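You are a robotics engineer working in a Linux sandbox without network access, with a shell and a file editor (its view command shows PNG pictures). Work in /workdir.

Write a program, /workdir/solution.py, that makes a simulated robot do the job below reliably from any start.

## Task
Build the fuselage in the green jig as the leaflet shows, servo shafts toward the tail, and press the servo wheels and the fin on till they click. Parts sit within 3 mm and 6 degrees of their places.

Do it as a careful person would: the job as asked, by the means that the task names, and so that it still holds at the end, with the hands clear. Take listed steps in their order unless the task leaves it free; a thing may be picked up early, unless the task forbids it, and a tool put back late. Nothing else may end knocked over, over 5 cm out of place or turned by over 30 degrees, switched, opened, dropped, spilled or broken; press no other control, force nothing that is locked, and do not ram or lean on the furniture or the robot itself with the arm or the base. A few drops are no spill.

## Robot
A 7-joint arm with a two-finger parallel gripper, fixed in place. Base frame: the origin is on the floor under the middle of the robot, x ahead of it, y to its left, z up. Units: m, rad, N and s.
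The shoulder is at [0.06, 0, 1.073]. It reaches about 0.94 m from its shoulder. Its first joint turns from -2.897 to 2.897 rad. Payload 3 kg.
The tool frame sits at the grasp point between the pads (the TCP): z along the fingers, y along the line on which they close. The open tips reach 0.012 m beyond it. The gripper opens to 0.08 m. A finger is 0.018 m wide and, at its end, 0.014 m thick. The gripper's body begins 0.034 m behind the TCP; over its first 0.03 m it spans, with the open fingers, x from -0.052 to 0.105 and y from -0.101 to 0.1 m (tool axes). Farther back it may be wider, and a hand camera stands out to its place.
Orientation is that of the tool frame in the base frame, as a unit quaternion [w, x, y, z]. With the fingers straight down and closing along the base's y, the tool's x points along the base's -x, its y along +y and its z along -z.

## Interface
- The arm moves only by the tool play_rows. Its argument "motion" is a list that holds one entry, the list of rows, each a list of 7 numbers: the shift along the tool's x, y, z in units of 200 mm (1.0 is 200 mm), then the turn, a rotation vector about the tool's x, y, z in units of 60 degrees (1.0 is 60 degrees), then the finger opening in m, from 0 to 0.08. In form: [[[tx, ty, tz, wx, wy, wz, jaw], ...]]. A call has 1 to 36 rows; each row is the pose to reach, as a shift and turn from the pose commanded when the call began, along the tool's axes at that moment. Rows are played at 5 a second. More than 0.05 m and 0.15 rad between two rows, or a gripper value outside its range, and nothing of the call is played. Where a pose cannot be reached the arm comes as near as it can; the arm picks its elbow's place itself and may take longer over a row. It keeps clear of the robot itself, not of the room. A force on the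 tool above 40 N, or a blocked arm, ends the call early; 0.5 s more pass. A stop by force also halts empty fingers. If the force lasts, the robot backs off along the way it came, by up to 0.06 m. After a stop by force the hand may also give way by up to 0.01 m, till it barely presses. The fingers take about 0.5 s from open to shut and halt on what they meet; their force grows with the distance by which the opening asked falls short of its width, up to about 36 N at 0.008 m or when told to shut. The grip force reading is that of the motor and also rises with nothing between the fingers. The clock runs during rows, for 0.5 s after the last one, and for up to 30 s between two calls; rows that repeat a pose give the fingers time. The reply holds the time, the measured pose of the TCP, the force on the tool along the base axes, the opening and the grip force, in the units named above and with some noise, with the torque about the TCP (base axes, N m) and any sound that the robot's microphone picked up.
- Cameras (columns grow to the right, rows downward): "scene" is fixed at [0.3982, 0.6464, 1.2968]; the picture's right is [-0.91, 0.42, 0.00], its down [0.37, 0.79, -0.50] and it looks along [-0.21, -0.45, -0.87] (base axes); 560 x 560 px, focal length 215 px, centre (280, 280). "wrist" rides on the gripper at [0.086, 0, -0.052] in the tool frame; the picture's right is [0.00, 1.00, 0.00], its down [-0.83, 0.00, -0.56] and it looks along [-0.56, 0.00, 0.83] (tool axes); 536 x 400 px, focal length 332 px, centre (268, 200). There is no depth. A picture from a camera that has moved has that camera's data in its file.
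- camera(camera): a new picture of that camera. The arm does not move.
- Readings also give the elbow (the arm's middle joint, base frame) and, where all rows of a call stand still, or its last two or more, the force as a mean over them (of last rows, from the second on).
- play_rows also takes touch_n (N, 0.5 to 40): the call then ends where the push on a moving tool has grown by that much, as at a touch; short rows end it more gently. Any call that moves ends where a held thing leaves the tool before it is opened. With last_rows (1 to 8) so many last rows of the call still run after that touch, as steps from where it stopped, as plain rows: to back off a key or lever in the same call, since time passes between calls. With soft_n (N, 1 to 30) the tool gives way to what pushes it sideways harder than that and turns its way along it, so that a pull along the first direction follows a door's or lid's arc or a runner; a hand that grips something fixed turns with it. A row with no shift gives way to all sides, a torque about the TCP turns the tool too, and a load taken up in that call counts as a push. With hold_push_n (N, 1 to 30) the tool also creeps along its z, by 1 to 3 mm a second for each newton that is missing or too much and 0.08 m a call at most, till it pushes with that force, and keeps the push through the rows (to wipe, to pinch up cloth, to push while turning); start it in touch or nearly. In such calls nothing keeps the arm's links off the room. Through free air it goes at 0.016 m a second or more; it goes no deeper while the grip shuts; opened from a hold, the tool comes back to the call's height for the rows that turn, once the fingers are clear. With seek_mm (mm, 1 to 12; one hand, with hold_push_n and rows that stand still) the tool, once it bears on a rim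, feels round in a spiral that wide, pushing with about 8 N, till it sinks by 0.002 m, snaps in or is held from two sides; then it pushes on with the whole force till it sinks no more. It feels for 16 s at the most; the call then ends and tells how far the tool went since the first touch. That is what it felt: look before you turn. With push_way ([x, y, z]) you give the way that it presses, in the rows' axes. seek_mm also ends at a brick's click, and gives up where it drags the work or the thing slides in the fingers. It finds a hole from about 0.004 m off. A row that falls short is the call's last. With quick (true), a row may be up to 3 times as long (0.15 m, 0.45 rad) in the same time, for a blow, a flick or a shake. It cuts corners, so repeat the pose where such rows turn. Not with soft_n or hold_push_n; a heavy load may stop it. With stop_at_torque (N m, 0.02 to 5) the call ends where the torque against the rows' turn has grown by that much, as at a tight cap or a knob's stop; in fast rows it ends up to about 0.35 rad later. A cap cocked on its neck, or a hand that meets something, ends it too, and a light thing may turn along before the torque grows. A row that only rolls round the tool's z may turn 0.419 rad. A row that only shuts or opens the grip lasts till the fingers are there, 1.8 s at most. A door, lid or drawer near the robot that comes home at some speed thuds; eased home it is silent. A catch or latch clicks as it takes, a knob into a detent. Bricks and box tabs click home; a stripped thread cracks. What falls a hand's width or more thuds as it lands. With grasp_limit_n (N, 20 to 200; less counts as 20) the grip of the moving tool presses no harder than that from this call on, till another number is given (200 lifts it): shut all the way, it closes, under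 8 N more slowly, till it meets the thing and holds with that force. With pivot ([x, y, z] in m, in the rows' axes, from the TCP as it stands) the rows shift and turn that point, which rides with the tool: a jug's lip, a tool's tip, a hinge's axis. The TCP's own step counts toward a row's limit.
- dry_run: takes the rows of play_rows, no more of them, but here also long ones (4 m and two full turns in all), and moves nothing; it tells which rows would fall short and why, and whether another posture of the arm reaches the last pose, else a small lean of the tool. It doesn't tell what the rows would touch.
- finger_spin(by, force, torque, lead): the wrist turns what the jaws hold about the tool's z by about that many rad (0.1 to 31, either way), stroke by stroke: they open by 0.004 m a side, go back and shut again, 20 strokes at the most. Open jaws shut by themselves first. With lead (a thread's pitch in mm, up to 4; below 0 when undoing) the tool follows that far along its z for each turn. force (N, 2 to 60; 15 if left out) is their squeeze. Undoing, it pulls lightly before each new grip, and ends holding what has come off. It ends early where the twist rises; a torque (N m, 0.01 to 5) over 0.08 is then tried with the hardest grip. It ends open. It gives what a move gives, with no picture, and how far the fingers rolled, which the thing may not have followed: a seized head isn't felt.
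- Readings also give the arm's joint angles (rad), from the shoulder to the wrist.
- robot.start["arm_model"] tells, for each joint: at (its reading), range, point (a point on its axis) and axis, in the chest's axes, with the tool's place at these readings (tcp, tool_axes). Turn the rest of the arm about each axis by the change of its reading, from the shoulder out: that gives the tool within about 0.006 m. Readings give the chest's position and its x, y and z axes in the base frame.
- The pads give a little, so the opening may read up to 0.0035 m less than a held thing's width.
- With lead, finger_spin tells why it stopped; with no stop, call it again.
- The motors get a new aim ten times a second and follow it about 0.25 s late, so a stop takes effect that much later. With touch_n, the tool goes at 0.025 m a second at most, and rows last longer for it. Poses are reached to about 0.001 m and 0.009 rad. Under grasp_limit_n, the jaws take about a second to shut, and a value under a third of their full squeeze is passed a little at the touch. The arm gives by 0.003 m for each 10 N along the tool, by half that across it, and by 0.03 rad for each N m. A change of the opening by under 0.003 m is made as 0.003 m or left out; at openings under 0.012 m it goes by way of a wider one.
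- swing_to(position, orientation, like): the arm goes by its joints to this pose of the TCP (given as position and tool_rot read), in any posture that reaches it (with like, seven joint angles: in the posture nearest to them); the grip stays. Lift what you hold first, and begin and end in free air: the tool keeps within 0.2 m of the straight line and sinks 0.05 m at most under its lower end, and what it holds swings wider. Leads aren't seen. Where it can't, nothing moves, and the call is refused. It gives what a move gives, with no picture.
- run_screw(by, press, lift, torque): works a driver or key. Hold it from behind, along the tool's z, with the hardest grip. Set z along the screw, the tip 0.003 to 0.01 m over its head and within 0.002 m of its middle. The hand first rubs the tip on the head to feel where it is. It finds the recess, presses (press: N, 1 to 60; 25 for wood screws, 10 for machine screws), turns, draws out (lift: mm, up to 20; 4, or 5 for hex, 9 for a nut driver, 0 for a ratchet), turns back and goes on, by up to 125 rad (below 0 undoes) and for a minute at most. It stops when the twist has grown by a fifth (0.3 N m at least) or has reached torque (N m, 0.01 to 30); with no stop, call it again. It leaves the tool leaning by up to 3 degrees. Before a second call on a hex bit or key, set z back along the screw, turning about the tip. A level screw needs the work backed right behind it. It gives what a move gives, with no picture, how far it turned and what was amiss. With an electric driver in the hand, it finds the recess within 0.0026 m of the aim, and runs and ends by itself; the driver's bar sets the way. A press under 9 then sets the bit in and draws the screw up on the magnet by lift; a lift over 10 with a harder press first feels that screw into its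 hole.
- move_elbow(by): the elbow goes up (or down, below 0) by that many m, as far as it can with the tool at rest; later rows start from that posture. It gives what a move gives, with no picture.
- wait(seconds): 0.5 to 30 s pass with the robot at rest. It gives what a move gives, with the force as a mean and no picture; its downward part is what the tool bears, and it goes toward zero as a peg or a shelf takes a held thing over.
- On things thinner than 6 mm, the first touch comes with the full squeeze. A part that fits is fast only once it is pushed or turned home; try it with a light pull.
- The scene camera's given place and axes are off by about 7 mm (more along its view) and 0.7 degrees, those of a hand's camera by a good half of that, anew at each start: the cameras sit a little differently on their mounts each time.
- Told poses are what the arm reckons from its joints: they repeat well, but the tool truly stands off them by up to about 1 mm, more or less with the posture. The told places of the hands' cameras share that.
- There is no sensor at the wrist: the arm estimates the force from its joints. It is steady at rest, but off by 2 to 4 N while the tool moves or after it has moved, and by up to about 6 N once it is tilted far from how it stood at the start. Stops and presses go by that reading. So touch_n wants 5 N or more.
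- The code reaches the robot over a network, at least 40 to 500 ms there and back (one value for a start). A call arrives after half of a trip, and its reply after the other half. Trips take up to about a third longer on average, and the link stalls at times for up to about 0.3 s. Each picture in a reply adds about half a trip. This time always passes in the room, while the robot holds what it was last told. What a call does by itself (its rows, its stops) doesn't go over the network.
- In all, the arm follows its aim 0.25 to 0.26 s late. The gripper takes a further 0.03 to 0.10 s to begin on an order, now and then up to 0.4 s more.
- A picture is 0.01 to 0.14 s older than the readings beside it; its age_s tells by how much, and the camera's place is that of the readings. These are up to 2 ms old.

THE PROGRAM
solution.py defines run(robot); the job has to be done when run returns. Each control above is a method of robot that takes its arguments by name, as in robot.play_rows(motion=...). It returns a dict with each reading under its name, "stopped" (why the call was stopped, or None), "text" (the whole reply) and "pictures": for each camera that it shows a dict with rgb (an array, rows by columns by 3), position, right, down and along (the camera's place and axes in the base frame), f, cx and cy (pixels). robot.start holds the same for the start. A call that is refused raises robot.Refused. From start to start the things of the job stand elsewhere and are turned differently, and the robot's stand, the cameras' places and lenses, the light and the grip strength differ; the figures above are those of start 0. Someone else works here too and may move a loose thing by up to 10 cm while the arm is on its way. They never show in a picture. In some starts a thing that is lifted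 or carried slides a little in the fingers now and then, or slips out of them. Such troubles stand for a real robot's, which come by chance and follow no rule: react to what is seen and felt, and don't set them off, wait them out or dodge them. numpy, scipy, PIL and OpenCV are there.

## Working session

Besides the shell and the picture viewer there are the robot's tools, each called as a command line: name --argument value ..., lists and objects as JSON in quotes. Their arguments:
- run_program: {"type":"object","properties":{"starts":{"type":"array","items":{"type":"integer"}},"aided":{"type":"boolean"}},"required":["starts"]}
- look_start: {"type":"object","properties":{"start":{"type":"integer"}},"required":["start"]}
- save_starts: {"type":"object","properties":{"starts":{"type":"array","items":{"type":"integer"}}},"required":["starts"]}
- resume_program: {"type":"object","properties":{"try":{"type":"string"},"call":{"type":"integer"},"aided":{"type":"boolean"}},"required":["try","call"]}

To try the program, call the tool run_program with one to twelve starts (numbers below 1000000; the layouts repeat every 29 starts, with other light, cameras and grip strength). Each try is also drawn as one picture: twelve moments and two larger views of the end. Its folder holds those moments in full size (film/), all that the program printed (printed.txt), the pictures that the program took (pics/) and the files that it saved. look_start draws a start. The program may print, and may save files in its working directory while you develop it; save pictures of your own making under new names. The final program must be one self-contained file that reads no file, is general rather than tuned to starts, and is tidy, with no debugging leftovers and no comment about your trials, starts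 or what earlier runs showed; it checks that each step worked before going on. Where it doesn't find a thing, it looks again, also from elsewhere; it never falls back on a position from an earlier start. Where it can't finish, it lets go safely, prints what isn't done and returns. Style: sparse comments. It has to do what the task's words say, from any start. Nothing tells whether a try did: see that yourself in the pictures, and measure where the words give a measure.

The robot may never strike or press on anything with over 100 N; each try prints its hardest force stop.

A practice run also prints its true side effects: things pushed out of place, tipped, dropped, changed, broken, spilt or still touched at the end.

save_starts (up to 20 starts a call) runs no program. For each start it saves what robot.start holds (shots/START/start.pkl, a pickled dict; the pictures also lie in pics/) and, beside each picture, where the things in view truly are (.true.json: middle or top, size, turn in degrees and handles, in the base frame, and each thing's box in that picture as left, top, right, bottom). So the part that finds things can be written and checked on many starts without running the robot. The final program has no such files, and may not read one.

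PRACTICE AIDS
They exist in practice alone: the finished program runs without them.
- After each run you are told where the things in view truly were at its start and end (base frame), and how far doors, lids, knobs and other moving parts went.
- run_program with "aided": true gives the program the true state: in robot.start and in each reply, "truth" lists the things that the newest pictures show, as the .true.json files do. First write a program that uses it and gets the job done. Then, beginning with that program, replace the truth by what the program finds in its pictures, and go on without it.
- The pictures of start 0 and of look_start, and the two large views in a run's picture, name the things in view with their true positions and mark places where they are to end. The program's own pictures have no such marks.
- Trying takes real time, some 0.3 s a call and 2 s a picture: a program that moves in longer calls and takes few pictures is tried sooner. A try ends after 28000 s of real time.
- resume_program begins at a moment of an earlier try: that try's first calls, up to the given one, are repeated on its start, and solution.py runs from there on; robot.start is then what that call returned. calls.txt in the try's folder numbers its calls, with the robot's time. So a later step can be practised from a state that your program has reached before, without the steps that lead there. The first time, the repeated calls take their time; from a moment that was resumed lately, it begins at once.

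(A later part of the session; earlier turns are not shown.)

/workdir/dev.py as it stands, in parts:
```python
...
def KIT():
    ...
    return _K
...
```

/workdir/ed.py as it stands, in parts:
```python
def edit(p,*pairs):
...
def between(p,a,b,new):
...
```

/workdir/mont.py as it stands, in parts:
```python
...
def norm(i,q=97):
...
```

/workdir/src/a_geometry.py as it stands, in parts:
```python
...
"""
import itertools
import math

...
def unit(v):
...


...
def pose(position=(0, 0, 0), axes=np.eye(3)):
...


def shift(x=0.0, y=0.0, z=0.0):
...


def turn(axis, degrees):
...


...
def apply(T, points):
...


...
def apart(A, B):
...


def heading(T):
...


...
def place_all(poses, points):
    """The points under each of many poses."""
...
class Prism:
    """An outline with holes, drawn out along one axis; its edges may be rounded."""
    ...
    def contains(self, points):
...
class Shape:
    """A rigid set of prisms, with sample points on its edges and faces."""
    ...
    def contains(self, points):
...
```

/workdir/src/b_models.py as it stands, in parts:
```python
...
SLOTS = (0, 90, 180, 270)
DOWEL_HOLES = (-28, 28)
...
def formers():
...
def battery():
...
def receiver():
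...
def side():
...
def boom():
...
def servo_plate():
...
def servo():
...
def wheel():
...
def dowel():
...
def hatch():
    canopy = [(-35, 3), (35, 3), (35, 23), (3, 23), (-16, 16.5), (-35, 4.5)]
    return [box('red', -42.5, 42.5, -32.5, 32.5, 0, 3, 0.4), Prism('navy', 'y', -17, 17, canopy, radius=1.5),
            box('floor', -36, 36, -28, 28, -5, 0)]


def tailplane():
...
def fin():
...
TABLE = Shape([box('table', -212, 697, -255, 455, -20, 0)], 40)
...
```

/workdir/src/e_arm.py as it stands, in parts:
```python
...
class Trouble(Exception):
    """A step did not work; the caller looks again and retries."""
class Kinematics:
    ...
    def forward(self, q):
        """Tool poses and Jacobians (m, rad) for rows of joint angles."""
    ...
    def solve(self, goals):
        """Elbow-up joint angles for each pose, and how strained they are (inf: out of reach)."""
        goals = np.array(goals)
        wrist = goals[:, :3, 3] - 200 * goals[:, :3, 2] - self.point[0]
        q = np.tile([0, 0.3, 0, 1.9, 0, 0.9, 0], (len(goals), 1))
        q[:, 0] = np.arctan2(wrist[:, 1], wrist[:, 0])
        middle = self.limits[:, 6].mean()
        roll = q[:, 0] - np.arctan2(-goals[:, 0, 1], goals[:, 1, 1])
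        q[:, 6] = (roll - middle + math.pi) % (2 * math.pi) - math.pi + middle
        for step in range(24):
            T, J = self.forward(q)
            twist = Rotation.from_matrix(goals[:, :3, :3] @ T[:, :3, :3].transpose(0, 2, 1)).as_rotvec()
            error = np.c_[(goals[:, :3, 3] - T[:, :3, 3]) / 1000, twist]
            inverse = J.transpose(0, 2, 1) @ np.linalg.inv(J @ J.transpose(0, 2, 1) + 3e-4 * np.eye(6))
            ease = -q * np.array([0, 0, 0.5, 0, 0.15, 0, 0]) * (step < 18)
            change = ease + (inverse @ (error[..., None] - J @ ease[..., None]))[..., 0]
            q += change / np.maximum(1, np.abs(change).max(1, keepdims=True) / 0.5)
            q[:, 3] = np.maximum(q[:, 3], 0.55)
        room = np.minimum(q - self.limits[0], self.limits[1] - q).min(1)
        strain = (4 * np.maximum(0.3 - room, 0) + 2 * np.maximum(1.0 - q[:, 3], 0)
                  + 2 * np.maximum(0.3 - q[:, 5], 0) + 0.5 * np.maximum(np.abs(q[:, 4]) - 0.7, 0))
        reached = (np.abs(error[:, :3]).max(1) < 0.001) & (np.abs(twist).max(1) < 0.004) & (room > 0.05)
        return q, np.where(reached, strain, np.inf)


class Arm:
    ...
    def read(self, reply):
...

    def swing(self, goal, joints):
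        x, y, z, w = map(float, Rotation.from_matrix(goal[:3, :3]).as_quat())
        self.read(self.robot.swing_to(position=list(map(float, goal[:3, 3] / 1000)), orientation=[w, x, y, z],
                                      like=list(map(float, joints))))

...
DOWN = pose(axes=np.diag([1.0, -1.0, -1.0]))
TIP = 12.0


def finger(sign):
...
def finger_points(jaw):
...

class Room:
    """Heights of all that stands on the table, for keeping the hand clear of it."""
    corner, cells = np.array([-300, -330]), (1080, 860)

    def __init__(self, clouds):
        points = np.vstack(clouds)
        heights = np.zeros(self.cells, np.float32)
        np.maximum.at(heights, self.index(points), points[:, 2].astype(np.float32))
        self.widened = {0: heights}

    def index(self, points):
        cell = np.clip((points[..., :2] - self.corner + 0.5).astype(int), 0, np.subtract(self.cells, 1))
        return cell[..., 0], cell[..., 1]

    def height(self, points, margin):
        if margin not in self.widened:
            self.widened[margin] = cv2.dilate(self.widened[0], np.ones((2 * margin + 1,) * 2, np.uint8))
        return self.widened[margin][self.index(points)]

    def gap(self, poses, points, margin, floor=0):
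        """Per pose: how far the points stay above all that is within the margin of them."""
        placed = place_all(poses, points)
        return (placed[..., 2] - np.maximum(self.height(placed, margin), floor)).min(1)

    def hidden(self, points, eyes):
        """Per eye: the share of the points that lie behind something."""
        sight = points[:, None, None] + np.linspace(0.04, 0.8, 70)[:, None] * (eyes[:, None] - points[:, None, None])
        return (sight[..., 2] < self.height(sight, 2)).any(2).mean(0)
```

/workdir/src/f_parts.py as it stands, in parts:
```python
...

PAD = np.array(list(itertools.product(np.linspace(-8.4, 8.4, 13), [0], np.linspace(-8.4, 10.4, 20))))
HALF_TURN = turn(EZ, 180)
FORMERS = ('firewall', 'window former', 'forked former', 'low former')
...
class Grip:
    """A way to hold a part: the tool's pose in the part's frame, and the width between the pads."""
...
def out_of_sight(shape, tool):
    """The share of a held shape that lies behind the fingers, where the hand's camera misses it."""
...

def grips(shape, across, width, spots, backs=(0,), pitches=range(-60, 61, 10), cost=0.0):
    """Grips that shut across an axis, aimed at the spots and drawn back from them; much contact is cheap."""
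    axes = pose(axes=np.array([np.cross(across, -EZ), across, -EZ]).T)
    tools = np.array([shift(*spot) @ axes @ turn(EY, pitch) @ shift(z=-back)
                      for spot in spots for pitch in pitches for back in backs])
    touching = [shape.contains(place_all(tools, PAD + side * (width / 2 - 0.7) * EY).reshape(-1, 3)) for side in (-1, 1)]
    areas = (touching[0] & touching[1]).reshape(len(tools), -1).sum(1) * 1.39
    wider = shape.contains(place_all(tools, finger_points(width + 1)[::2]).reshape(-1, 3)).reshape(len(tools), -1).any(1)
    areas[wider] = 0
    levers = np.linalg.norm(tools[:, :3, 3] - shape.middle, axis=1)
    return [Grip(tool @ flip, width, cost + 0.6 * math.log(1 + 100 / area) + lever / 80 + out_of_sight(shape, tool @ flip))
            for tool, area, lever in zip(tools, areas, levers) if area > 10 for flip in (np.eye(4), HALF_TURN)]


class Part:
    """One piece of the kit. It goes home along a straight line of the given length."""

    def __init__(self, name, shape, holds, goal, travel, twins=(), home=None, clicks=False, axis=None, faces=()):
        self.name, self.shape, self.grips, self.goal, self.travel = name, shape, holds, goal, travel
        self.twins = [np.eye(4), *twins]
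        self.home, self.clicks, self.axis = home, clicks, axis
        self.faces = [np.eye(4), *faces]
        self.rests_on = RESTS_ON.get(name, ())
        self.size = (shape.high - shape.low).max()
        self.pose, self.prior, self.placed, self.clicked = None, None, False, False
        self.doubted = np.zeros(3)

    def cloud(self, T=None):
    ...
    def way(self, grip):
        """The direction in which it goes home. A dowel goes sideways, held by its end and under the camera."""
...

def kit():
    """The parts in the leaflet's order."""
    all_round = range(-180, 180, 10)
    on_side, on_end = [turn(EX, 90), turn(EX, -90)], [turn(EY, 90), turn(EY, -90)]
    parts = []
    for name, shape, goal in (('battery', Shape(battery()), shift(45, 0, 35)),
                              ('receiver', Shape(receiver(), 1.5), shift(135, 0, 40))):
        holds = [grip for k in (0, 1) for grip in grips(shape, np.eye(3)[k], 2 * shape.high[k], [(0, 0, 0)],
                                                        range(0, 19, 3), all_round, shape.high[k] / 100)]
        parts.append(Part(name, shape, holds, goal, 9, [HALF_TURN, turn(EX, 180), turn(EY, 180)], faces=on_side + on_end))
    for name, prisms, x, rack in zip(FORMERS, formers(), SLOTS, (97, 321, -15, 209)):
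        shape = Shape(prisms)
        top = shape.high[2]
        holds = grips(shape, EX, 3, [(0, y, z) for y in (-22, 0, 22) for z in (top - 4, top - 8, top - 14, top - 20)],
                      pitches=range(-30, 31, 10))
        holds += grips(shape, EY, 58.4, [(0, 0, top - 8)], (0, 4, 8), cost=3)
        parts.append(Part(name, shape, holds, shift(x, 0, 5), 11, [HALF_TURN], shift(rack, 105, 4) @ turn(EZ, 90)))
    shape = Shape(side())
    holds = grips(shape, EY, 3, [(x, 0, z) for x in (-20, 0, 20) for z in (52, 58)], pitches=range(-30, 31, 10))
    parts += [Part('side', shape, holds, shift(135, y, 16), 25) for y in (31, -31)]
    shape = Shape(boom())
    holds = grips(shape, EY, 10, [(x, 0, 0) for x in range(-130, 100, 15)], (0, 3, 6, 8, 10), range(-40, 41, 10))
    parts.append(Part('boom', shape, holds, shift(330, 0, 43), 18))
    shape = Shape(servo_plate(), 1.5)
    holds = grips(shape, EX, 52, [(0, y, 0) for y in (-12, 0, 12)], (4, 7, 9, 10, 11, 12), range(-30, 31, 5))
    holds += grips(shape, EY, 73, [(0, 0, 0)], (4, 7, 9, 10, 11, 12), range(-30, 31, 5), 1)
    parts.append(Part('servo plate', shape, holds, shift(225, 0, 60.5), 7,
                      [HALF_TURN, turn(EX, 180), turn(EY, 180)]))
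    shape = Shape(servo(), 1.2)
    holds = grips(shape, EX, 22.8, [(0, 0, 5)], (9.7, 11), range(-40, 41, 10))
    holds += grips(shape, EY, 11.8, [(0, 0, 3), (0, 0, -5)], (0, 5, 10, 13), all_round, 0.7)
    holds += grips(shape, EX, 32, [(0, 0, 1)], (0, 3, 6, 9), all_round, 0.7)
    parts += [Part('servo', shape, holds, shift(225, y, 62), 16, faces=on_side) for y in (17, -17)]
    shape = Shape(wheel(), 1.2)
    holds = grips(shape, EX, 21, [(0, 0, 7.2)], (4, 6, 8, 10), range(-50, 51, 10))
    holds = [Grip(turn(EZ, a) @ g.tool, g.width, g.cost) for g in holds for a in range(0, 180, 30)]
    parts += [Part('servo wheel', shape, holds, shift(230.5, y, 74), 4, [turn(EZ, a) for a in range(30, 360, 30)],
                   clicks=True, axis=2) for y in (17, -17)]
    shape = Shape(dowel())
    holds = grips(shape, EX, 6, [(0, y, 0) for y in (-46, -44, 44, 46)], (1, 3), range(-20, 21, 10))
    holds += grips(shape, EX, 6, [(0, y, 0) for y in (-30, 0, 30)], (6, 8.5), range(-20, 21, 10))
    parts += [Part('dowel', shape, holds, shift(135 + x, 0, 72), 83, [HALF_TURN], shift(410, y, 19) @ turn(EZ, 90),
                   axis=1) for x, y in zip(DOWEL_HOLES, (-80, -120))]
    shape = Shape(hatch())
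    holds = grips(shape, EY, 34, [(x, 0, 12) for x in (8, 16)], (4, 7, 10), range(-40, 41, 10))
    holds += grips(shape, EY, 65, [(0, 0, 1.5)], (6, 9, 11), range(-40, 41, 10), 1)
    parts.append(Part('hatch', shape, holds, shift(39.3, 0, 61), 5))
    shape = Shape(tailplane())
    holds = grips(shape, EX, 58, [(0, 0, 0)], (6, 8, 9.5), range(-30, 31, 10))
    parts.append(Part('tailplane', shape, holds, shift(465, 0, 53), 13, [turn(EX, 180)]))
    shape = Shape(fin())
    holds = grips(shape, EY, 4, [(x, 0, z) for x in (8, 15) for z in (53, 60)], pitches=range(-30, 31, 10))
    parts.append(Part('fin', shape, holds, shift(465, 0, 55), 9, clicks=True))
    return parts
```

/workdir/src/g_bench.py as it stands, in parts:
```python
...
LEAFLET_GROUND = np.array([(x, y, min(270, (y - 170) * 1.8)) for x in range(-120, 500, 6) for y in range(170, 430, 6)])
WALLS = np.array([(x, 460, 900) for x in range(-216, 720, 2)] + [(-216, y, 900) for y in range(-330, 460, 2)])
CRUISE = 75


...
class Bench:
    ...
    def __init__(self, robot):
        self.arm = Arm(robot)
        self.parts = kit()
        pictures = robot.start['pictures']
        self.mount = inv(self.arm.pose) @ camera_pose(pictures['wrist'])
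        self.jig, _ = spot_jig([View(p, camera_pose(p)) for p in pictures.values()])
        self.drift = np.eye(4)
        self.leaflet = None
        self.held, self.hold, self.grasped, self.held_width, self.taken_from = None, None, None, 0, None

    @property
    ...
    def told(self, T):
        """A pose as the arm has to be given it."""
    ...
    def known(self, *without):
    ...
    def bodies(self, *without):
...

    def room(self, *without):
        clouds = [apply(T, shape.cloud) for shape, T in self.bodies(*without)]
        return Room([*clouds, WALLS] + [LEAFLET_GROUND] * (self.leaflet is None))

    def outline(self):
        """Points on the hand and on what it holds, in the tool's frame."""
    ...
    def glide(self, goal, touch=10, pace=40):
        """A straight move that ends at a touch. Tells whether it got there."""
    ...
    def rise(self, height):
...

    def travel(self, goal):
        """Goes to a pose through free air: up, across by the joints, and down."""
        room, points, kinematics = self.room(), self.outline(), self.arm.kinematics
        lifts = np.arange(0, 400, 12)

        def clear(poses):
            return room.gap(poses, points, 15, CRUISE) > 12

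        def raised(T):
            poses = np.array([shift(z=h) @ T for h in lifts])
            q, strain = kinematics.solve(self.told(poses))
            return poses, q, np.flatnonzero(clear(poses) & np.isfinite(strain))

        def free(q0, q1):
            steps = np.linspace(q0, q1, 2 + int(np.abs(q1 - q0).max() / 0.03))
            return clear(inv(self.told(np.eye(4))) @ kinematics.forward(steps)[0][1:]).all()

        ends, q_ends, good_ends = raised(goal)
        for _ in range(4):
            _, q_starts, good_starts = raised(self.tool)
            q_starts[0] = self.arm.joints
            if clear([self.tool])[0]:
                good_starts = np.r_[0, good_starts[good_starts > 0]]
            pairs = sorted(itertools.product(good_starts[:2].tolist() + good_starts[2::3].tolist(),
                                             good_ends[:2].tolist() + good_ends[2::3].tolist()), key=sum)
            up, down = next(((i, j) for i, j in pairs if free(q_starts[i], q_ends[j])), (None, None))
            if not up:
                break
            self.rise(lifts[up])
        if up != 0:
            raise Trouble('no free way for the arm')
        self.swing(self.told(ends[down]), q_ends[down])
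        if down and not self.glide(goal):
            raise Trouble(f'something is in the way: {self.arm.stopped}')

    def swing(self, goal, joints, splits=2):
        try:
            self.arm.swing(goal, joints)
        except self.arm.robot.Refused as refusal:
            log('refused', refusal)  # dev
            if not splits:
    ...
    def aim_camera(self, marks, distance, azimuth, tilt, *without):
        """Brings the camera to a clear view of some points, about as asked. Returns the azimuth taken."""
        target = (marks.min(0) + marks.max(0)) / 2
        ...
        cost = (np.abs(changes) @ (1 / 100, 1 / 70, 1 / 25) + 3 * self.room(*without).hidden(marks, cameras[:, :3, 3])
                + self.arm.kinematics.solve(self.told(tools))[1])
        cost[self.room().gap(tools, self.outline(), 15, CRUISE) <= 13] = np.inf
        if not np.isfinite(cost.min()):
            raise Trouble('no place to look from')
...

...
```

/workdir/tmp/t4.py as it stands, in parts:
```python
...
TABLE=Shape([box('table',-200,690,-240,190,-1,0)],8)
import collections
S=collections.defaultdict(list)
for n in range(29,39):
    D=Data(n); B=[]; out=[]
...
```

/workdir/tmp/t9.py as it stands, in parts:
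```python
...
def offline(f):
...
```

```bash
cd /workdir; cp -r src src_015; cat ed.py
cat > src/h_plan.py <<'E'


# ---------------------------------------------------------------- planning a move

Hold = collections.namedtuple('Hold', 'grip twin cost opening rough')
Plan = collections.namedtuple('Plan', 'hold target opening cost')
REGRIP = 2.0
SLANTS = [(np.eye(4), 0)] + [(turn(axis, sign * angle), price) for angle, price in ((8, 0.5), (15, 1.2))
                             for axis in (EX, EY) for sign in (-1, 1)]


def upward(tool):
    """The direction nearest to straight up that runs along the pads."""
    return unit(EZ - tool[2, 1] * tool[:3, 1])


def grounded(part, attitude):
    """The part in this attitude, on the table at the origin."""
    return shift(*-apply(attitude, part.shape.middle)[:2], -part.cloud(attitude)[:, 2].min()) @ attitude


def tightness(room, part, poses, tools, widths):
    """For each of a part's poses and each tool on it: how tight it is there (inf: no room), and the opening.

    The poses differ in place and heading only.
    """
    own, first, placed = Room([part.cloud(poses[0])]), poses[0] @ tools, poses[:, None] @ tools
    lean = np.arccos(np.clip(-first[:, 2, 2], -1, 1)) / DEG
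    fine = (lean < 62) & (np.abs(first[:, 2, 1]) < 0.7)
    fine[fine] = own.gap(first[fine], PALM.corners, 4) > 2
    fine[fine] = own.gap(first[fine], PALM.cloud, 4) > 2
    fine = np.tile(fine, (len(poses), 1))
    for points in (PALM.corners, PALM.cloud):
        fine[fine] = room.gap(placed[fine], points, 4) > 2
    costs, openings = np.full(fine.shape, np.inf), np.zeros(fine.shape)
    for width in set(widths[fine.any(0)]):
        rest = fine & (widths == width)
        rest[rest] = room.gap(placed[rest], finger_points(width), 0) > 0.1
        for play, margin, price in ((7, 4, 0), (11, 2, 0.2), (7, 1, 0.4), (4.5, 1, 0.6), (3, 1, 1.2)):
            opening = np.clip(width + 2 * play, 12, 80)
            free = rest.any(0)
            free[free] = own.gap(first[free], finger_points(opening - 3), 0, -5) > 0
            fits = rest & free
            fits[fits] = room.gap(placed[fits], finger_points(opening), margin) > 0.1
            costs[fits], openings[fits] = price, opening
            rest &= ~fits
    return costs + (lean / 35) ** 2, openings


class Planner:
    """Finds grips for one part among all else that is on the bench."""

    def __init__(self, bench, part, *ignored):
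        self.bench, self.part = bench, part
        self.room = bench.room(part, *ignored)
        self.later = bench.room(part, *ignored, built=bench.parts.index(part))

    def rate(self, poses, grips, twin=np.eye(4), room=None):
        """For the part at each pose and each grip on it: how awkward it is (inf: impossible), and the opening."""
        bench, room, poses = self.bench, room or self.room, np.asarray(poses)
        tools = twin @ np.array([g.tool for g in grips])
        costs, openings = tightness(room, self.part, poses, tools, np.array([g.width for g in grips]))
        fine = np.isfinite(costs)
        if fine.any():
            hands = (poses[:, None] @ tools)[fine]
            marks = place_all(poses, self.part.marks(np.eye(4)))[np.nonzero(fine)[0]]
            costs[fine] += (bench.effort(hands) + room.hidden(marks, (hands @ bench.mount)[:, :3, 3] + 25 * EZ)
                            + np.where(off_walls(hands, PALM.corners, 16), 0, np.inf))
        return costs, openings

    def holds(self, grips, axis=EZ, skew=0):
        """The ways to take the part from where it lies.

        With a skew the pads meet it at that angle and turn it roughly square as they shut.
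        """
        part = self.part
        spin = turn(axis @ part.pose[:3, :3], skew)
        if not grips or skew and axis[2] and self.room.gap([part.pose @ spin], part.shape.cloud, 0)[0] < -1.5:
            return []
        found = []
        for twin in part.twins:
            (costs,), (openings,) = self.rate([part.pose], grips, spin @ twin)
            found += [Hold(grip, spin @ twin, cost + grip.cost + abs(skew) / 15 + bool(skew), opening, bool(skew))
                      for grip, cost, opening in zip(grips, costs, openings) if np.isfinite(cost)]
        return found

    def all_holds(self):
        part = self.part
        holds = self.holds(part.grips)
        if min((hold.cost for hold in holds), default=np.inf) < 3:
            return holds
        if part.size < 90 and part.axis is None:
            holds += [hold for skew in (-30, -15, 15, 30) for hold in self.holds(part.grips, EZ, skew)]
        for k in (0, 1) if part.name in BOXY else ():
            slope = math.asin(np.clip(part.pose[2, k], -1, 1)) / DEG
            if 3 < abs(slope) < 25:
                across = [grip for grip in part.grips if abs(grip.tool[k, 1]) > 0.9]
                holds += self.holds(across, unit(np.cross(EZ, part.pose[:3, k])), slope)
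        return holds

    def best(self, holds, targets, onward=0.0):
        """The cheapest plan with one of these holds and one of these targets."""
        if not len(holds) or not len(targets):
            return None
        costs, openings = self.rate(targets, [hold.grip for hold in holds])
        costs = costs + [hold.cost for hold in holds] + np.reshape(onward, (-1, 1))
        i, j = np.unravel_index(costs.argmin(), costs.shape)
        return Plan(holds[j], targets[i], openings[i, j], costs[i, j]) if np.isfinite(costs[i, j]) else None

    def final_costs(self, room=None):
        """Per grip: the cost of putting the part in its place with it."""
        barred = [0 if self.part.way(g) is not None else np.inf for g in self.part.grips]
        return self.rate([self.part.goal], self.part.grips, room=room)[0][0] + barred

    def direct(self):
        grips = [g for g, cost in zip(self.part.grips, self.final_costs()) if np.isfinite(cost)]
        return self.best(self.holds(grips), [self.part.goal])

    def outlook(self):
        """Works back from the goal over a bare table.

        Gives the ways to lay the part down, as (pose let go, pose at rest, cost per grip from there on),
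        and per grip the cost of the rest of the way once it is held.
        """
        part, bare = self.part, Room([np.zeros((1, 3))])
        tools, widths = np.array([g.tool for g in part.grips]), np.array([g.width for g in part.grips])
        prices = np.array([g.cost for g in part.grips])

        def cost(T):
            return tightness(bare, part, T[None], tools, widths)[0][0]

        rests = [grounded(part, face) for face in part.faces]
        taking = [np.min([cost(T @ twin) for twin in part.twins], 0) + prices for T in rests]
        slants = SLANTS if len(part.faces) > 1 and part.home is None else SLANTS[:1]
        laying = [(T, k, cost(T) + price) for k, face in enumerate(part.faces) for slant, price in slants
                  for T in [grounded(part, slant @ face)]]
        ahead = final = self.final_costs(self.later)
        for _ in range(3):
            worth = [REGRIP + (costs + ahead).min() for costs in taking]
            ahead = np.min([final, *(costs + worth[k] for _, k, costs in laying)], 0)
        return [(T, rests[k], costs + worth[k]) for T, k, costs in laying], ahead

    def onward(self, poses, ahead, most=16):
        """Per pose at rest: the cost of taking the part from there to its goal when its turn comes."""
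        part, bare, costs = self.part, Room([np.zeros((1, 3))]), []
        grips = [g for g, cost in zip(part.grips, ahead) if np.isfinite(cost)]
        rest = np.array([g.cost for g in grips]) + ahead[np.isfinite(ahead)]
        for twin in part.twins[:4] if grips else ():
            free = tightness(bare, part, poses[:1] @ twin, np.array([g.tool for g in grips]), np.array([g.width for g in grips]))
            picks = varied(grips, free[0][0] + rest, most if len(poses) > 1 else 200)
            if picks:
                costs.append((self.rate(poses, [grips[k] for k in picks], twin, self.later)[0] + rest[picks]).min(1))
        return REGRIP + np.min(costs or [np.full(len(poses), np.inf)], 0)

    def spots(self, lying, tools, count=60):
        """Places on bare table for the part as it lies at the origin, where one of the tools fits; the best first."""
        footprint = self.part.cloud(lying)[::len(self.part.shape.cloud) // 100] * (1, 1, 0)
        places = np.array([shift(x, y) for x in range(-170, 680, 15) for y in range(-230, 330, 15)])
        places = (places[:, None] @ np.array([turn(EZ, yaw) for yaw in range(0, 360, 30)])).reshape(-1, 4, 4)
        for points in (footprint[::12], footprint):
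            spread = place_all(places, points)[..., :2]
            on_table = ((spread > TABLE.low[:2] + 30) & (spread < TABLE.high[:2] - 30)).all((1, 2))
            places = places[on_table & (self.room.gap(places, points, 8) >= 0)]
        hands = (places[:, None] @ lying @ tools).reshape(-1, 4, 4)
        fits = (self.room.gap(hands, PALM.corners, 4) > 2) & off_walls(hands, PALM.corners, 16)
        places = places[fits.reshape(len(places), len(tools)).any(1)]
        reach = np.linalg.norm(self.bench.told(places)[:, :2, 3] - self.bench.arm.kinematics.point[0, :2], axis=1)
        cost = ((reach - 550) / 200) ** 2 + sum(self.room.gap(places, footprint, margin) < 0 for margin in (16, 30))
        picks = np.argsort(cost + RANDOM.random(len(places)))[:count]
        return places[picks], cost[picks] / 3

    def parking(self, holds):
        """The best plan that lays the part in its rack or on free ground, so that it can be taken on from there."""
        part, plans = self.part, []
        layings, ahead = self.outlook()
        if part.home is not None and self.room.gap([part.home], part.marks(np.eye(4)), 3)[0] > -30:
            plans.append(self.best(holds, [part.home], self.onward(part.home[None], ahead)))
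        index = [part.grips.index(hold.grip) for hold in holds]
        taking = np.array([hold.cost for hold in holds])
        layings = sorted([(T, rest, taking + costs[index]) for T, rest, costs in layings], key=lambda way: min(way[2], default=0))
        for T, rest, costs in layings[:4]:
            mine = [holds[k] for k in varied([hold.grip for hold in holds], costs, 16)]
            if mine and costs.min() < min((plan.cost for plan in filter(None, plans)), default=np.inf) - 1:
                places, crowding = self.spots(T, np.array([hold.grip.tool for hold in mine[:6]]))
                if len(places):
                    slant = apart(pose(axes=T[:3, :3]), pose(axes=rest[:3, :3]))[1] / 13
                    plans.append(self.best(mine, places @ T, self.onward(places @ rest, ahead) + crowding + slant))
        return min(filter(None, plans), key=lambda plan: plan.cost, default=None)

    def staging(self):
        return self.parking(self.all_holds())


def varied(grips, costs, most):
    """The indices of the cheapest grips that are not much alike."""
    picks = []
    for k in np.argsort(costs)[:np.isfinite(costs).sum()]:
        tool = grips[k].tool
        if all(np.abs(tool - grips[j].tool)[:3, 3].max() > 8 or np.abs(tool - grips[j].tool)[:3, :3].max() > 0.12 for j in picks):
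            picks.append(k)
        if len(picks) == most:
            break
    return picks
E
```

```text
def edit(p,*pairs):
    p='/workdir/src/'+p; s=open(p).read()
    for a,b in pairs:
        assert a in s,(p,a)
        s=s.replace(a,b)
    open(p,'w').write(s)
def between(p,a,b,new):
    p='/workdir/src/'+p; s=open(p).read(); i=s.index(a); j=s.index(b,i) if b else len(s)
    open(p,'w').write(s[:i]+new+s[j:])
```

```bash
cd /workdir; cat > tmp/l2.py <<'E'
__name__='x'
exec(open('/workdir/tmp/t9.py').read())
B=[offline(f'lay/{n}.pkl') for n in range(29)]
for i in (6,7,9,16,17,18):
    print(KIT()[i].name); print(' '.join('(%.0f %.0f %.0f|%.0f)'%(*b.parts[i].pose[:3,3],heading(b.parts[i].pose)) for b in B))
E
python3 tmp/l2.py
```

```text
Traceback (most recent call last):
  File "/workdir/tmp/l2.py", line 2, in <module>
    exec(open('/workdir/tmp/t9.py').read())
    ~~~~^^^^^^^^^^^^^^^^^^^^^^^^^^^^^^^^^^^
  File "<string>", line 1, in <module>
  File "<string>", line 3, in <module>
  File "/workdir/src/h_plan.py", line 5, in <module>
    Hold = collections.namedtuple('Hold', 'grip twin cost opening rough')
           ^^^^^^^^^^^
NameError: name 'collections' is not defined. Did you forget to import 'collections'?
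```

```bash
cd /workdir; python3 - <<'E'
from ed import *
edit('a_geometry.py',("import itertools\n","import collections\nimport itertools\n"))
E
python3 tmp/l2.py
```

```text
side
(117 -198 6|0) (117 -153 5|0) (124 -131 4|2) (122 -145 6|5) (117 -153 5|0) (84 -159 4|12) (117 -153 6|0) (117 -153 6|0) (117 -153 5|0) (144 -226 0|4) (117 -231 0|0) (117 -198 5|0) (117 -219 2|-4) (117 -198 5|0) (162 -224 -0|4) (154 -129 4|1) (117 -217 2|2) (119 -213 3|-0) (117 -153 5|0) (114 -234 -0|1) (117 -153 5|0) (156 -122 3|1) (117 -153 6|0) (155 -217 2|-2) (155 -177 4|-1) (117 -153 6|0) (117 -153 6|-0) (117 -153 5|0) (117 -153 6|0)
side
(117 -153 6|0) (117 -198 5|0) (119 -198 6|-0) (117 -198 6|0) (115 -183 3|0) (158 -216 3|3) (117 -198 6|0) (117 -198 6|0) (117 -198 5|0) (85 -176 4|4) (117 -153 6|0) (117 -153 5|0) (117 -153 5|0) (118 -160 5|-5) (123 -126 4|5) (24 -178 4|-2) (117 -153 5|0) (124 -169 4|-0) (117 -198 5|0) (83 -172 4|-4) (122 -190 5|5) (145 -228 -0|3) (117 -198 6|0) (117 -153 6|0) (117 -198 5|0) (117 -198 6|0) (117 -198 6|0) (117 -198 5|0) (86 -223 2|4)
servo plate
(566 25 13|-77) (446 -184 17|-78) (474 -189 18|22) (631 12 13|-19) (408 -193 17|-21) (582 -22 14|77) (552 -32 6|5) (479 4 17|-6) (545 -40 6|-48) (477 -201 17|54) (623 43 15|-29) (623 41 16|-35) (594 37 16|-85) (541 29 6|-86) (652 187 2|-32) (612 274 2|28) (636 23 13|33) (547 11 10|61) (572 236 2|20) (442 -184 18|-12) (489 -214 12|60) (605 4 17|-81) (649 31 10|-74) (557 36 11|-77) (585 228 2|-40) (550 -170 12|-77) (518 271 2|-28) (557 292 2|47) (570 37 13|9)
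hatch
(544 250 5|142) (471 296 5|-33) (468 133 5|174) (432 158 5|-14) (589 252 5|-14) (435 178 5|106) (607 239 5|-135) (432 128 5|0) (457 124 5|-14) (565 224 5|-122) (423 159 5|-84) (482 307 5|49) (448 225 5|26) (470 179 5|32) (482 120 5|-16) (468 198 5|-86) (448 113 5|169) (621 221 5|20) (463 112 5|-35) (459 307 5|164) (489 181 5|-110) (541 315 5|-120) (586 242 5|123) (524 280 5|161) (470 199 5|-101) (493 315 5|42) (446 143 5|84) (472 101 5|-85) (605 242 5|28)
tailplane
(410 -185 14|90) (410 -185 14|90) (410 -185 14|90) (430 -202 14|86) (410 -185 14|90) (428 -191 14|90) (400 -209 14|90) (432 -205 14|88) (425 -193 14|88) (410 -185 14|90) (391 -195 14|93) (393 -198 13|86) (390 -205 14|87) (392 -191 14|91) (424 -201 14|94) (423 -187 14|86) (429 -210 13|90) (410 -185 14|90) (423 -191 14|90) (421 -181 14|93) (410 -185 14|90) (423 -184 14|89) (426 -190 14|92) (426 -195 14|92) (431 -185 14|93) (394 -200 14|89) (431 -196 14|95) (427 -187 14|96) (410 -185 14|90)
fin
(600 115 4|-0) (600 115 4|-0) (600 115 4|-0) (600 115 4|-0) (600 115 4|-0) (600 115 4|-0) (600 115 4|-0) (600 115 4|-0) (600 115 4|-0) (600 115 4|-0) (600 115 4|-0) (600 115 4|-0) (600 115 4|-0) (600 115 5|-0) (600 115 4|-0) (600 115 4|-0) (600 115 4|-0) (600 115 4|-0) (600 115 4|-0) (600 115 4|-0) (600 115 4|-0) (600 115 4|-1) (600 115 4|-0) (600 115 4|-0) (600 115 4|-0) (600 115 4|-0) (600 115 4|-0) (600 115 4|-0) (600 115 4|-0)
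```

```bash
cd /workdir; python3 - <<'E'
from ed import *
between('e_arm.py','class Room:',None,'''def off_walls(poses, points, margin):
    """Per pose: whether the points keep this far from the walls behind the table."""
    placed = place_all(poses, points)
    return (placed[..., 0].min(1) > TABLE.low[0] + margin) & (placed[..., 1].max(1) < TABLE.high[1] - margin)


class Room:
    """Heights of things on the table, for keeping the hand clear of them."""

    def __init__(self, clouds):
        points = np.vstack(clouds)
        self.corner = np.floor(points[:, :2].min(0)) - 40
        self.cells = (points[:, :2].max(0) + 40 - self.corner).astype(int)
        heights = np.zeros(self.cells, np.float32)
        np.maximum.at(heights, self.index(points), points[:, 2].astype(np.float32))
        self.widened = {0: heights}

    def index(self, points):
        cell = np.clip((points[..., :2] - self.corner + 0.5).astype(int), 0, self.cells - 1)
        return cell[..., 0], cell[..., 1]

    def height(self, points, margin):
        if margin not in self.widened:
            self.widened[margin] = cv2.dilate(self.widened[0], np.ones((2 * margin + 1,) * 2, np.uint8))
        return self.widened[margin][self.index(points)]

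    def gap(self, poses, points, margin, floor=0):
        """Per pose: how far the points stay above all that is within the margin of them."""
        gaps = [np.zeros(0)]
        for k in range(0, len(poses), 500):
            placed = place_all(poses[k:k + 500], points)
            gaps.append((placed[..., 2] - np.maximum(self.height(placed, margin), floor)).min(1))
        return np.concatenate(gaps)

    def clear(self, poses, points):
        """Per pose: whether the points are in free air, where the arm may move fast."""
        return (self.gap(poses, points, 15, CRUISE) > 12) & off_walls(poses, points, 8)

    def hidden(self, points, eyes):
        """Per eye: the share of its points that lie behind something."""
        shares = np.zeros((len(eyes), points.shape[-2]), bool)
        for part_way in np.linspace(0.04, 0.8, 70):
            sight = points + part_way * (eyes[:, None] - points)
            shares |= sight[..., 2] < self.height(sight, 2)
        return shares.mean(1)
''')
edit('e_arm.py',("TIP = 12.0\n","TIP = 12.0\nCRUISE = 75\n"),
("        strain = (4 * np.maximum(0.3 - room, 0) + 2 * np.maximum(1.0 - q[:, 3], 0)\n","        strain = (4 * np.maximum(0.3 - room, 0) + 2 * np.maximum(1.0 - q[:, 3], 0) + 5 * np.maximum(q[:, 3] - 2.8, 0)\n"),
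("0.5 * np.maximum(np.abs(q[:, 4]) - 0.7, 0))","np.maximum(np.abs(q[:, 4]) - 0.7, 0))"))
edit('h_plan.py',("finger_points(opening - 3), 0, -5) > 0","finger_points(opening - 3), 0) > 0"),
("""        if part.home is not None and self.room.gap([part.home], part.marks(np.eye(4)), 3)[0] > -30:
""","""        if self.home_is_free():
"""),
("""    def outlook(self):""","""    def home_is_free(self):
        part = self.part
        loose = Room([other.cloud() for other in self.bench.known(part)])
        return part.home is not None and loose.gap([part.home], part.shape.cloud, 3)[0] > 0

    def outlook(self):"""),
("""        ahead = final = self.final_costs(self.later)
""","""        final = self.final_costs(self.later)
        if self.home_is_free():
            racked = self.rate([part.home], part.grips)[0][0]
            final = np.minimum(final, racked + REGRIP + (racked + prices + final).min())
        ahead = final
"""))
edit('g_bench.py',("WALLS = np.array([(x, 460, 900) for x in range(-216, 720, 2)] + [(-216, y, 900) for y in range(-330, 460, 2)])\nCRUISE = 75\n",""),
("""    def room(self, *without):
        clouds = [apply(T, shape.cloud) for shape, T in self.bodies(*without)]
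        return Room([*clouds, WALLS] + [LEAFLET_GROUND] * (self.leaflet is None))
""","""    def room(self, *without, built=0):
        \"\"\"The room as it is, or as it will be once so many parts are in their places.\"\"\"
        due = [p for p in self.parts[:built] if not p.placed]
        clouds = [apply(T, shape.cloud) for shape, T in self.bodies(*without, *due)] + [p.cloud(p.goal) for p in due]
        return Room(clouds + [LEAFLET_GROUND] * (self.leaflet is None))

    def effort(self, tools):
        \"\"\"How hard the arm finds each pose and the air above it. Poses like ones that have failed cost more.\"\"\"
        solve = self.arm.kinematics.solve
        q, effort = solve(self.told(tools))
        folded = np.isfinite(effort) & (q[:, 3] > 2.6)
        if folded.any():
            effort[folded] = np.maximum(effort[folded], solve(self.told(shift(z=90) @ tools[folded]))[1])
        for failed in self.failures:
            offset = np.abs(tools - failed)
            effort += 1.5 * ((offset[:, :3, 3].max(1) < 15) & (offset[:, :3, :3].max((1, 2)) < 0.3))
        return effort
"""),
("        self.leaflet = None\n","        self.leaflet = None\n        self.failures = []\n"),
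("        cost[self.room().gap(tools, self.outline(), 15, CRUISE) <= 13] = np.inf\n","        cost[~self.room().clear(shift(z=-1) @ tools, self.outline())] = np.inf\n"),
("                + self.arm.kinematics.solve(self.told(tools))[1])","                + self.effort(tools))"),
("        self.held, self.hold, self.grasped, self.held_width, self.taken_from = None, None, None, 0, None\n",
 "        self.held = self.hold = self.grasped = self.held_width = self.taken = None\n"))
between('g_bench.py','    def travel(self, goal):','    def swing(self','''    def travel(self, goal):
        """Goes to a pose through free air, by way of the table's middle if there is no nearer way."""
        if self.cross(goal):
            return
        for T in (self.tool, goal):
            self.cross(pose((235, -20, 260), T[:3, :3]))
            if self.cross(goal):
                return
        raise Trouble('no free way for the arm')

    def cross(self, goal):
        """Goes up, across by the joints, and down. Tells whether there was such a way."""
        room, points, kinematics = self.room(), self.outline(), self.arm.kinematics
        lifts = np.r_[0, 12, 24, 36:400:24]

        def above(T):
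            poses = np.array([shift(z=h) @ T for h in lifts])
            q, strain = kinematics.solve(self.told(poses))
            return poses, q, np.flatnonzero(room.clear(poses, points) & np.isfinite(strain))

        def free(q0, q1):
            steps = np.linspace(q0, q1, 2 + int(np.abs(q1 - q0).max() / 0.03))
            return room.clear(inv(self.told(np.eye(4))) @ kinematics.forward(steps)[0][1:], points).all()

        ends, q_ends, good_ends = above(goal)
        for rises in range(4):
            _, q_starts, good_starts = above(self.tool)
            q_starts[0] = self.arm.joints
            pairs = sorted(itertools.product({0, *good_starts}, good_ends), key=lambda pair: (rises and pair[0] > 0, sum(pair)))
            up, down = next(((i, j) for i, j in pairs if free(q_starts[i], q_ends[j])), (None, None))
            if not up:
                break
            self.rise(lifts[up] + 4 * (rises + 1))
        if up == 0:
            self.swing(self.told(ends[down]), q_ends[down])
            if down and not self.glide(goal):
                raise Trouble(f'something is in the way: {self.arm.stopped}')
        return up == 0

''')
between('f_parts.py','def grips(shape','class Part:','''def tool_axes(across, down):
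    return pose(axes=np.array([np.cross(across, down), across, down]).T)


def rated(shape, tools, width, cost):
    """Grips for those tool poses whose pads both meet the shape, either way round. Much contact is cheap."""
    tools = np.array(tools)
    touching = [shape.contains(place_all(tools, PAD + side * (width / 2 - 0.7) * EY).reshape(-1, 3)) for side in (-1, 1)]
    areas = (touching[0] & touching[1]).reshape(len(tools), -1).sum(1)
    wider = shape.contains(place_all(tools, finger_points(width + 1)[::2]).reshape(-1, 3)).reshape(len(tools), -1).any(1)
    levers = np.linalg.norm(tools[:, :3, 3] - shape.middle, axis=1)
    return [Grip(tool @ flip, width, cost + 0.6 * math.log(1 + 100 / area) + lever / 80 + out_of_sight(shape, tool @ flip))
            for tool, area, lever in zip(tools, areas * ~wider, levers) if area > 2 for flip in (np.eye(4), HALF_TURN)]


def grips(shape, across, width, spots, backs=(0,), pitches=range(-60, 61, 10), cost=0.0):
    """Grips that shut across an axis, aimed at the spots and drawn back from them."""
    return rated(shape, [shift(*spot) @ tool_axes(across, -EZ) @ turn(EY, pitch) @ shift(z=-back)
                         for spot in spots for pitch in pitches for back in backs], width, cost)


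def low_grips(shape, across, width, spots, downs=(-EZ,), pitches=range(-50, 51, 10), cost=0.0):
    """Grips whose fingertips, at the spots, just clear what the shape lies on."""
    tools = []
    for down, spot, pitch, clearance in itertools.product(downs, spots, pitches, (0.6, 1.6)):
        tool = shift(*spot) @ tool_axes(across, down) @ turn(EY, pitch) @ shift(z=-TIP)
        lowest = apply(tool, [(-9, 0, TIP), (9, 0, TIP)])
        lowest = lowest[lowest @ down > (lowest @ down).max() - 0.01].mean(0)
        tools.append(shift(*spot - lowest + down * ((shape.corners @ down).max() - clearance - down @ spot)) @ tool)
    return rated(shape, tools, width, cost)


''')
edit('f_parts.py',("np.linspace(-8.4, 8.4, 13), [0], np.linspace(-8.4, 10.4, 20)","np.arange(-8.5, 9), [0], np.arange(-8.5, 12)"))
between('f_parts.py','def kit():',None,'''def kit():
    """The parts in the leaflet's order."""
    all_round, slight = range(-180, 180, 10), range(-30, 31, 10)
    on_side, on_end = [turn(EX, 90), turn(EX, -90)], [turn(EY, 90), turn(EY, -90)]
    parts = []
    for name, shape, goal in (('battery', Shape(battery()), shift(45, 0, 35)),
                              ('receiver', Shape(receiver(), 1.5), shift(135, 0, 40))):
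        holds = [grip for k in (0, 1) for grip in grips(shape, np.eye(3)[k], 2 * shape.high[k], [(0, 0, 0)],
                                                        range(0, 22, 3), all_round, shape.high[k] / 100)]
        parts.append(Part(name, shape, holds, goal, 9, [HALF_TURN], faces=[*on_side, *on_end, turn(EX, 180)]))
    for name, prisms, x, rack in zip(FORMERS, formers(), SLOTS, (97, 321, -15, 209)):
        shape = Shape(prisms)
        top = shape.high[2]
        holds = grips(shape, EX, 3, [(0, y, top - depth) for y in (-22, 0, 22) for depth in (4, 8, 14, 20)], pitches=slight)
        holds += grips(shape, EY, 58.4, [(0, 0, top - 8)], (0, 4, 8), cost=3)
        holds += low_grips(shape, EY, 58.4, [(0, 0, top - 8)], (EX, -EX), (-50, -45, -40, 0, 40, 45, 50), 3)
        parts.append(Part(name, shape, holds, shift(x, 0, 5), 11, [HALF_TURN], shift(rack, 105, 4) @ turn(EZ, 90),
                          faces=on_end, stands=False))
    shape = Shape(side())
    holds = grips(shape, EY, 3, [(x, 0, z) for x in (-20, 0, 20) for z in (52, 58)], pitches=slight)
    parts += [Part('side', shape, holds, shift(135, y, 16), 25) for y in (31, -31)]
    shape = Shape(boom())
    holds = grips(shape, EY, 10, [(x, 0, 0) for x in range(-130, 100, 15)], (0, 3, 6, 8, 10), range(-40, 41, 10))
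    parts.append(Part('boom', shape, holds, shift(330, 0, 43), 18, home=shift(115, -98, 25)))
    shape = Shape(servo_plate(), 1.5)
    holds = grips(shape, EX, 52, [(0, y, 0) for y in (-12, 0, 12)], (4, 7, 9), range(-30, 31, 5))
    holds += low_grips(shape, EX, 52, [(0, y, 0) for y in (-20, -10, 0, 10, 20)], pitches=range(-45, 46, 5))
    holds += grips(shape, EY, 73, [(0, 0, 0)], (4, 7, 9), range(-30, 31, 5), 1)
    holds += low_grips(shape, EY, 73, [(0, 0, 0)], pitches=range(-45, 46, 5), cost=1)
    parts.append(Part('servo plate', shape, holds, shift(225, 0, 60.5), 7, [HALF_TURN, turn(EX, 180), turn(EY, 180)]))
    shape = Shape(servo(), 1.2)
    holds = grips(shape, EX, 22.8, [(0, 0, 5)], (9.7, 11), range(-40, 41, 10))
    holds += grips(shape, EY, 11.8, [(0, 0, 3), (0, 0, -5)], (0, 5, 10, 13), all_round, 0.7)
    holds += grips(shape, EX, 32, [(0, 0, 1)], (0, 3, 6, 9), all_round, 0.7)
    holds += low_grips(shape, EX, 32, [(0, 0, z) for z in (-2, 1, 4)], (EY, -EY), range(-55, 56, 5), 0.7)
    parts += [Part('servo', shape, holds, shift(225, y, 62), 16, faces=on_side) for y in (17, -17)]
    shape = Shape(wheel(), 1.2)
    holds = grips(shape, EX, 21, [(0, 0, 7.2)], (4, 6, 8, 10), range(-70, 71, 10))
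    holds = [Grip(turn(EZ, a) @ g.tool, g.width, g.cost) for g in holds for a in range(0, 180, 30)]
    parts += [Part('servo wheel', shape, holds, shift(230.5, y, 74), 4, [turn(EZ, a) for a in range(30, 360, 30)],
                   clicks=True, axis=2, faces=[turn(EX, 41)]) for y in (17, -17)]
    shape = Shape(dowel())
    holds = grips(shape, EX, 6, [(0, y, 0) for y in (-46, -44, 44, 46)], (1, 3), range(-20, 21, 10))
    holds += low_grips(shape, EX, 6, [(0, y, 0) for y in (-40, -12, 0, 12, 40)], pitches=slight)
    parts += [Part('dowel', shape, holds, shift(135 + x, 0, 72), 83, [HALF_TURN], shift(410, y, 19) @ turn(EZ, 90),
                   axis=1) for x, y in zip(DOWEL_HOLES, (-80, -120))]
    shape = Shape(hatch())
    holds = grips(shape, EY, 36, [(x, 0, 12) for x in (0, 8, 16, 24)], (4, 7, 10, 13), range(-50, 51, 10))
    holds += grips(shape, EY, 65, [(x, 0, 1.5) for x in (-25, 0, 25)], (6, 9, 11), range(-50, 51, 10), 1)
    parts.append(Part('hatch', shape, holds, shift(39.3, 0, 61), 5))
    shape = Shape(tailplane())
    holds = grips(shape, EX, 58, [(0, 0, 0)], (6, 8), slight) + low_grips(shape, EX, 58, [(0, 0, 0)], pitches=slight)
    parts.append(Part('tailplane', shape, holds, shift(465, 0, 53), 13, [turn(EX, 180)], shift(410, -185, 14) @ turn(EZ, 90)))
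    shape = Shape(fin())
    holds = grips(shape, EY, 4, [(x, 0, z) for x in (8, 15) for z in (53, 60)], pitches=slight)
    holds += low_grips(shape, EX, 48, [(0, 0, 5.5)], (EY, -EY), range(-55, 56, 5), 2)
    parts.append(Part('fin', shape, holds, shift(465, 0, 55), 9, home=shift(600, 115, 4), clicks=True, faces=on_side))
    return parts
''')
edit('f_parts.py',("clicks=False, axis=None, faces=()):","clicks=False, axis=None, faces=(),\n                 stands=True):"),
("self.faces = [np.eye(4), *faces]","self.faces = [np.eye(4)] * stands + list(faces)"))
edit('b_models.py',("Prism('navy', 'y', -17, 17, canopy, radius=1.5)","Prism('navy', 'y', -18, 18, canopy, radius=1.5)"))
edit('h_plan.py',("slants = SLANTS if len(part.faces) > 1 and part.home is None else SLANTS[:1]","slants = SLANTS if len(part.faces) > 2 else SLANTS[:1]"))
E
grep -h -A3 "gripped" runs/01[345]_*/log.txt | grep -E "gripped 3[2-9]" | head
```

```text
678 gripped 35.20 34 [0.2, -0.9, 2.4] [0.3 0.2 -0.2|-0.3 -0.1 0.0]
731 gripped 37.20 34 [-1.5, -0.6, 4.0] [-0.4 -0.1 0.6|0.3 -0.2 -0.0]
764 gripped 35.70 34 [-0.9, -0.2, 3.4] [0.3 -0.8 1.4|0.1 0.1 -0.0]
786 gripped 35.70 34 [-0.9, 0.6, 1.9] [-0.1 -0.0 0.7|0.1 -0.2 -0.2]
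808 gripped 35.70 34 [-1.2, -0.3, 1.6] [0.4 -0.6 0.3|-0.1 -0.4 0.1]
830 gripped 35.70 34 [-1.7, -0.5, 0.1] [-0.3 -0.3 -0.0|0.0 0.2 -0.1]
852 gripped 35.70 34 [-1.5, 0.6, 1.8] [0.4 1.0 0.4|-0.1 0.0 -0.1]
875 gripped 35.70 34 [-0.3, 0.5, 2.5] [0.1 -0.0 0.2|0.0 0.2 0.2]
```

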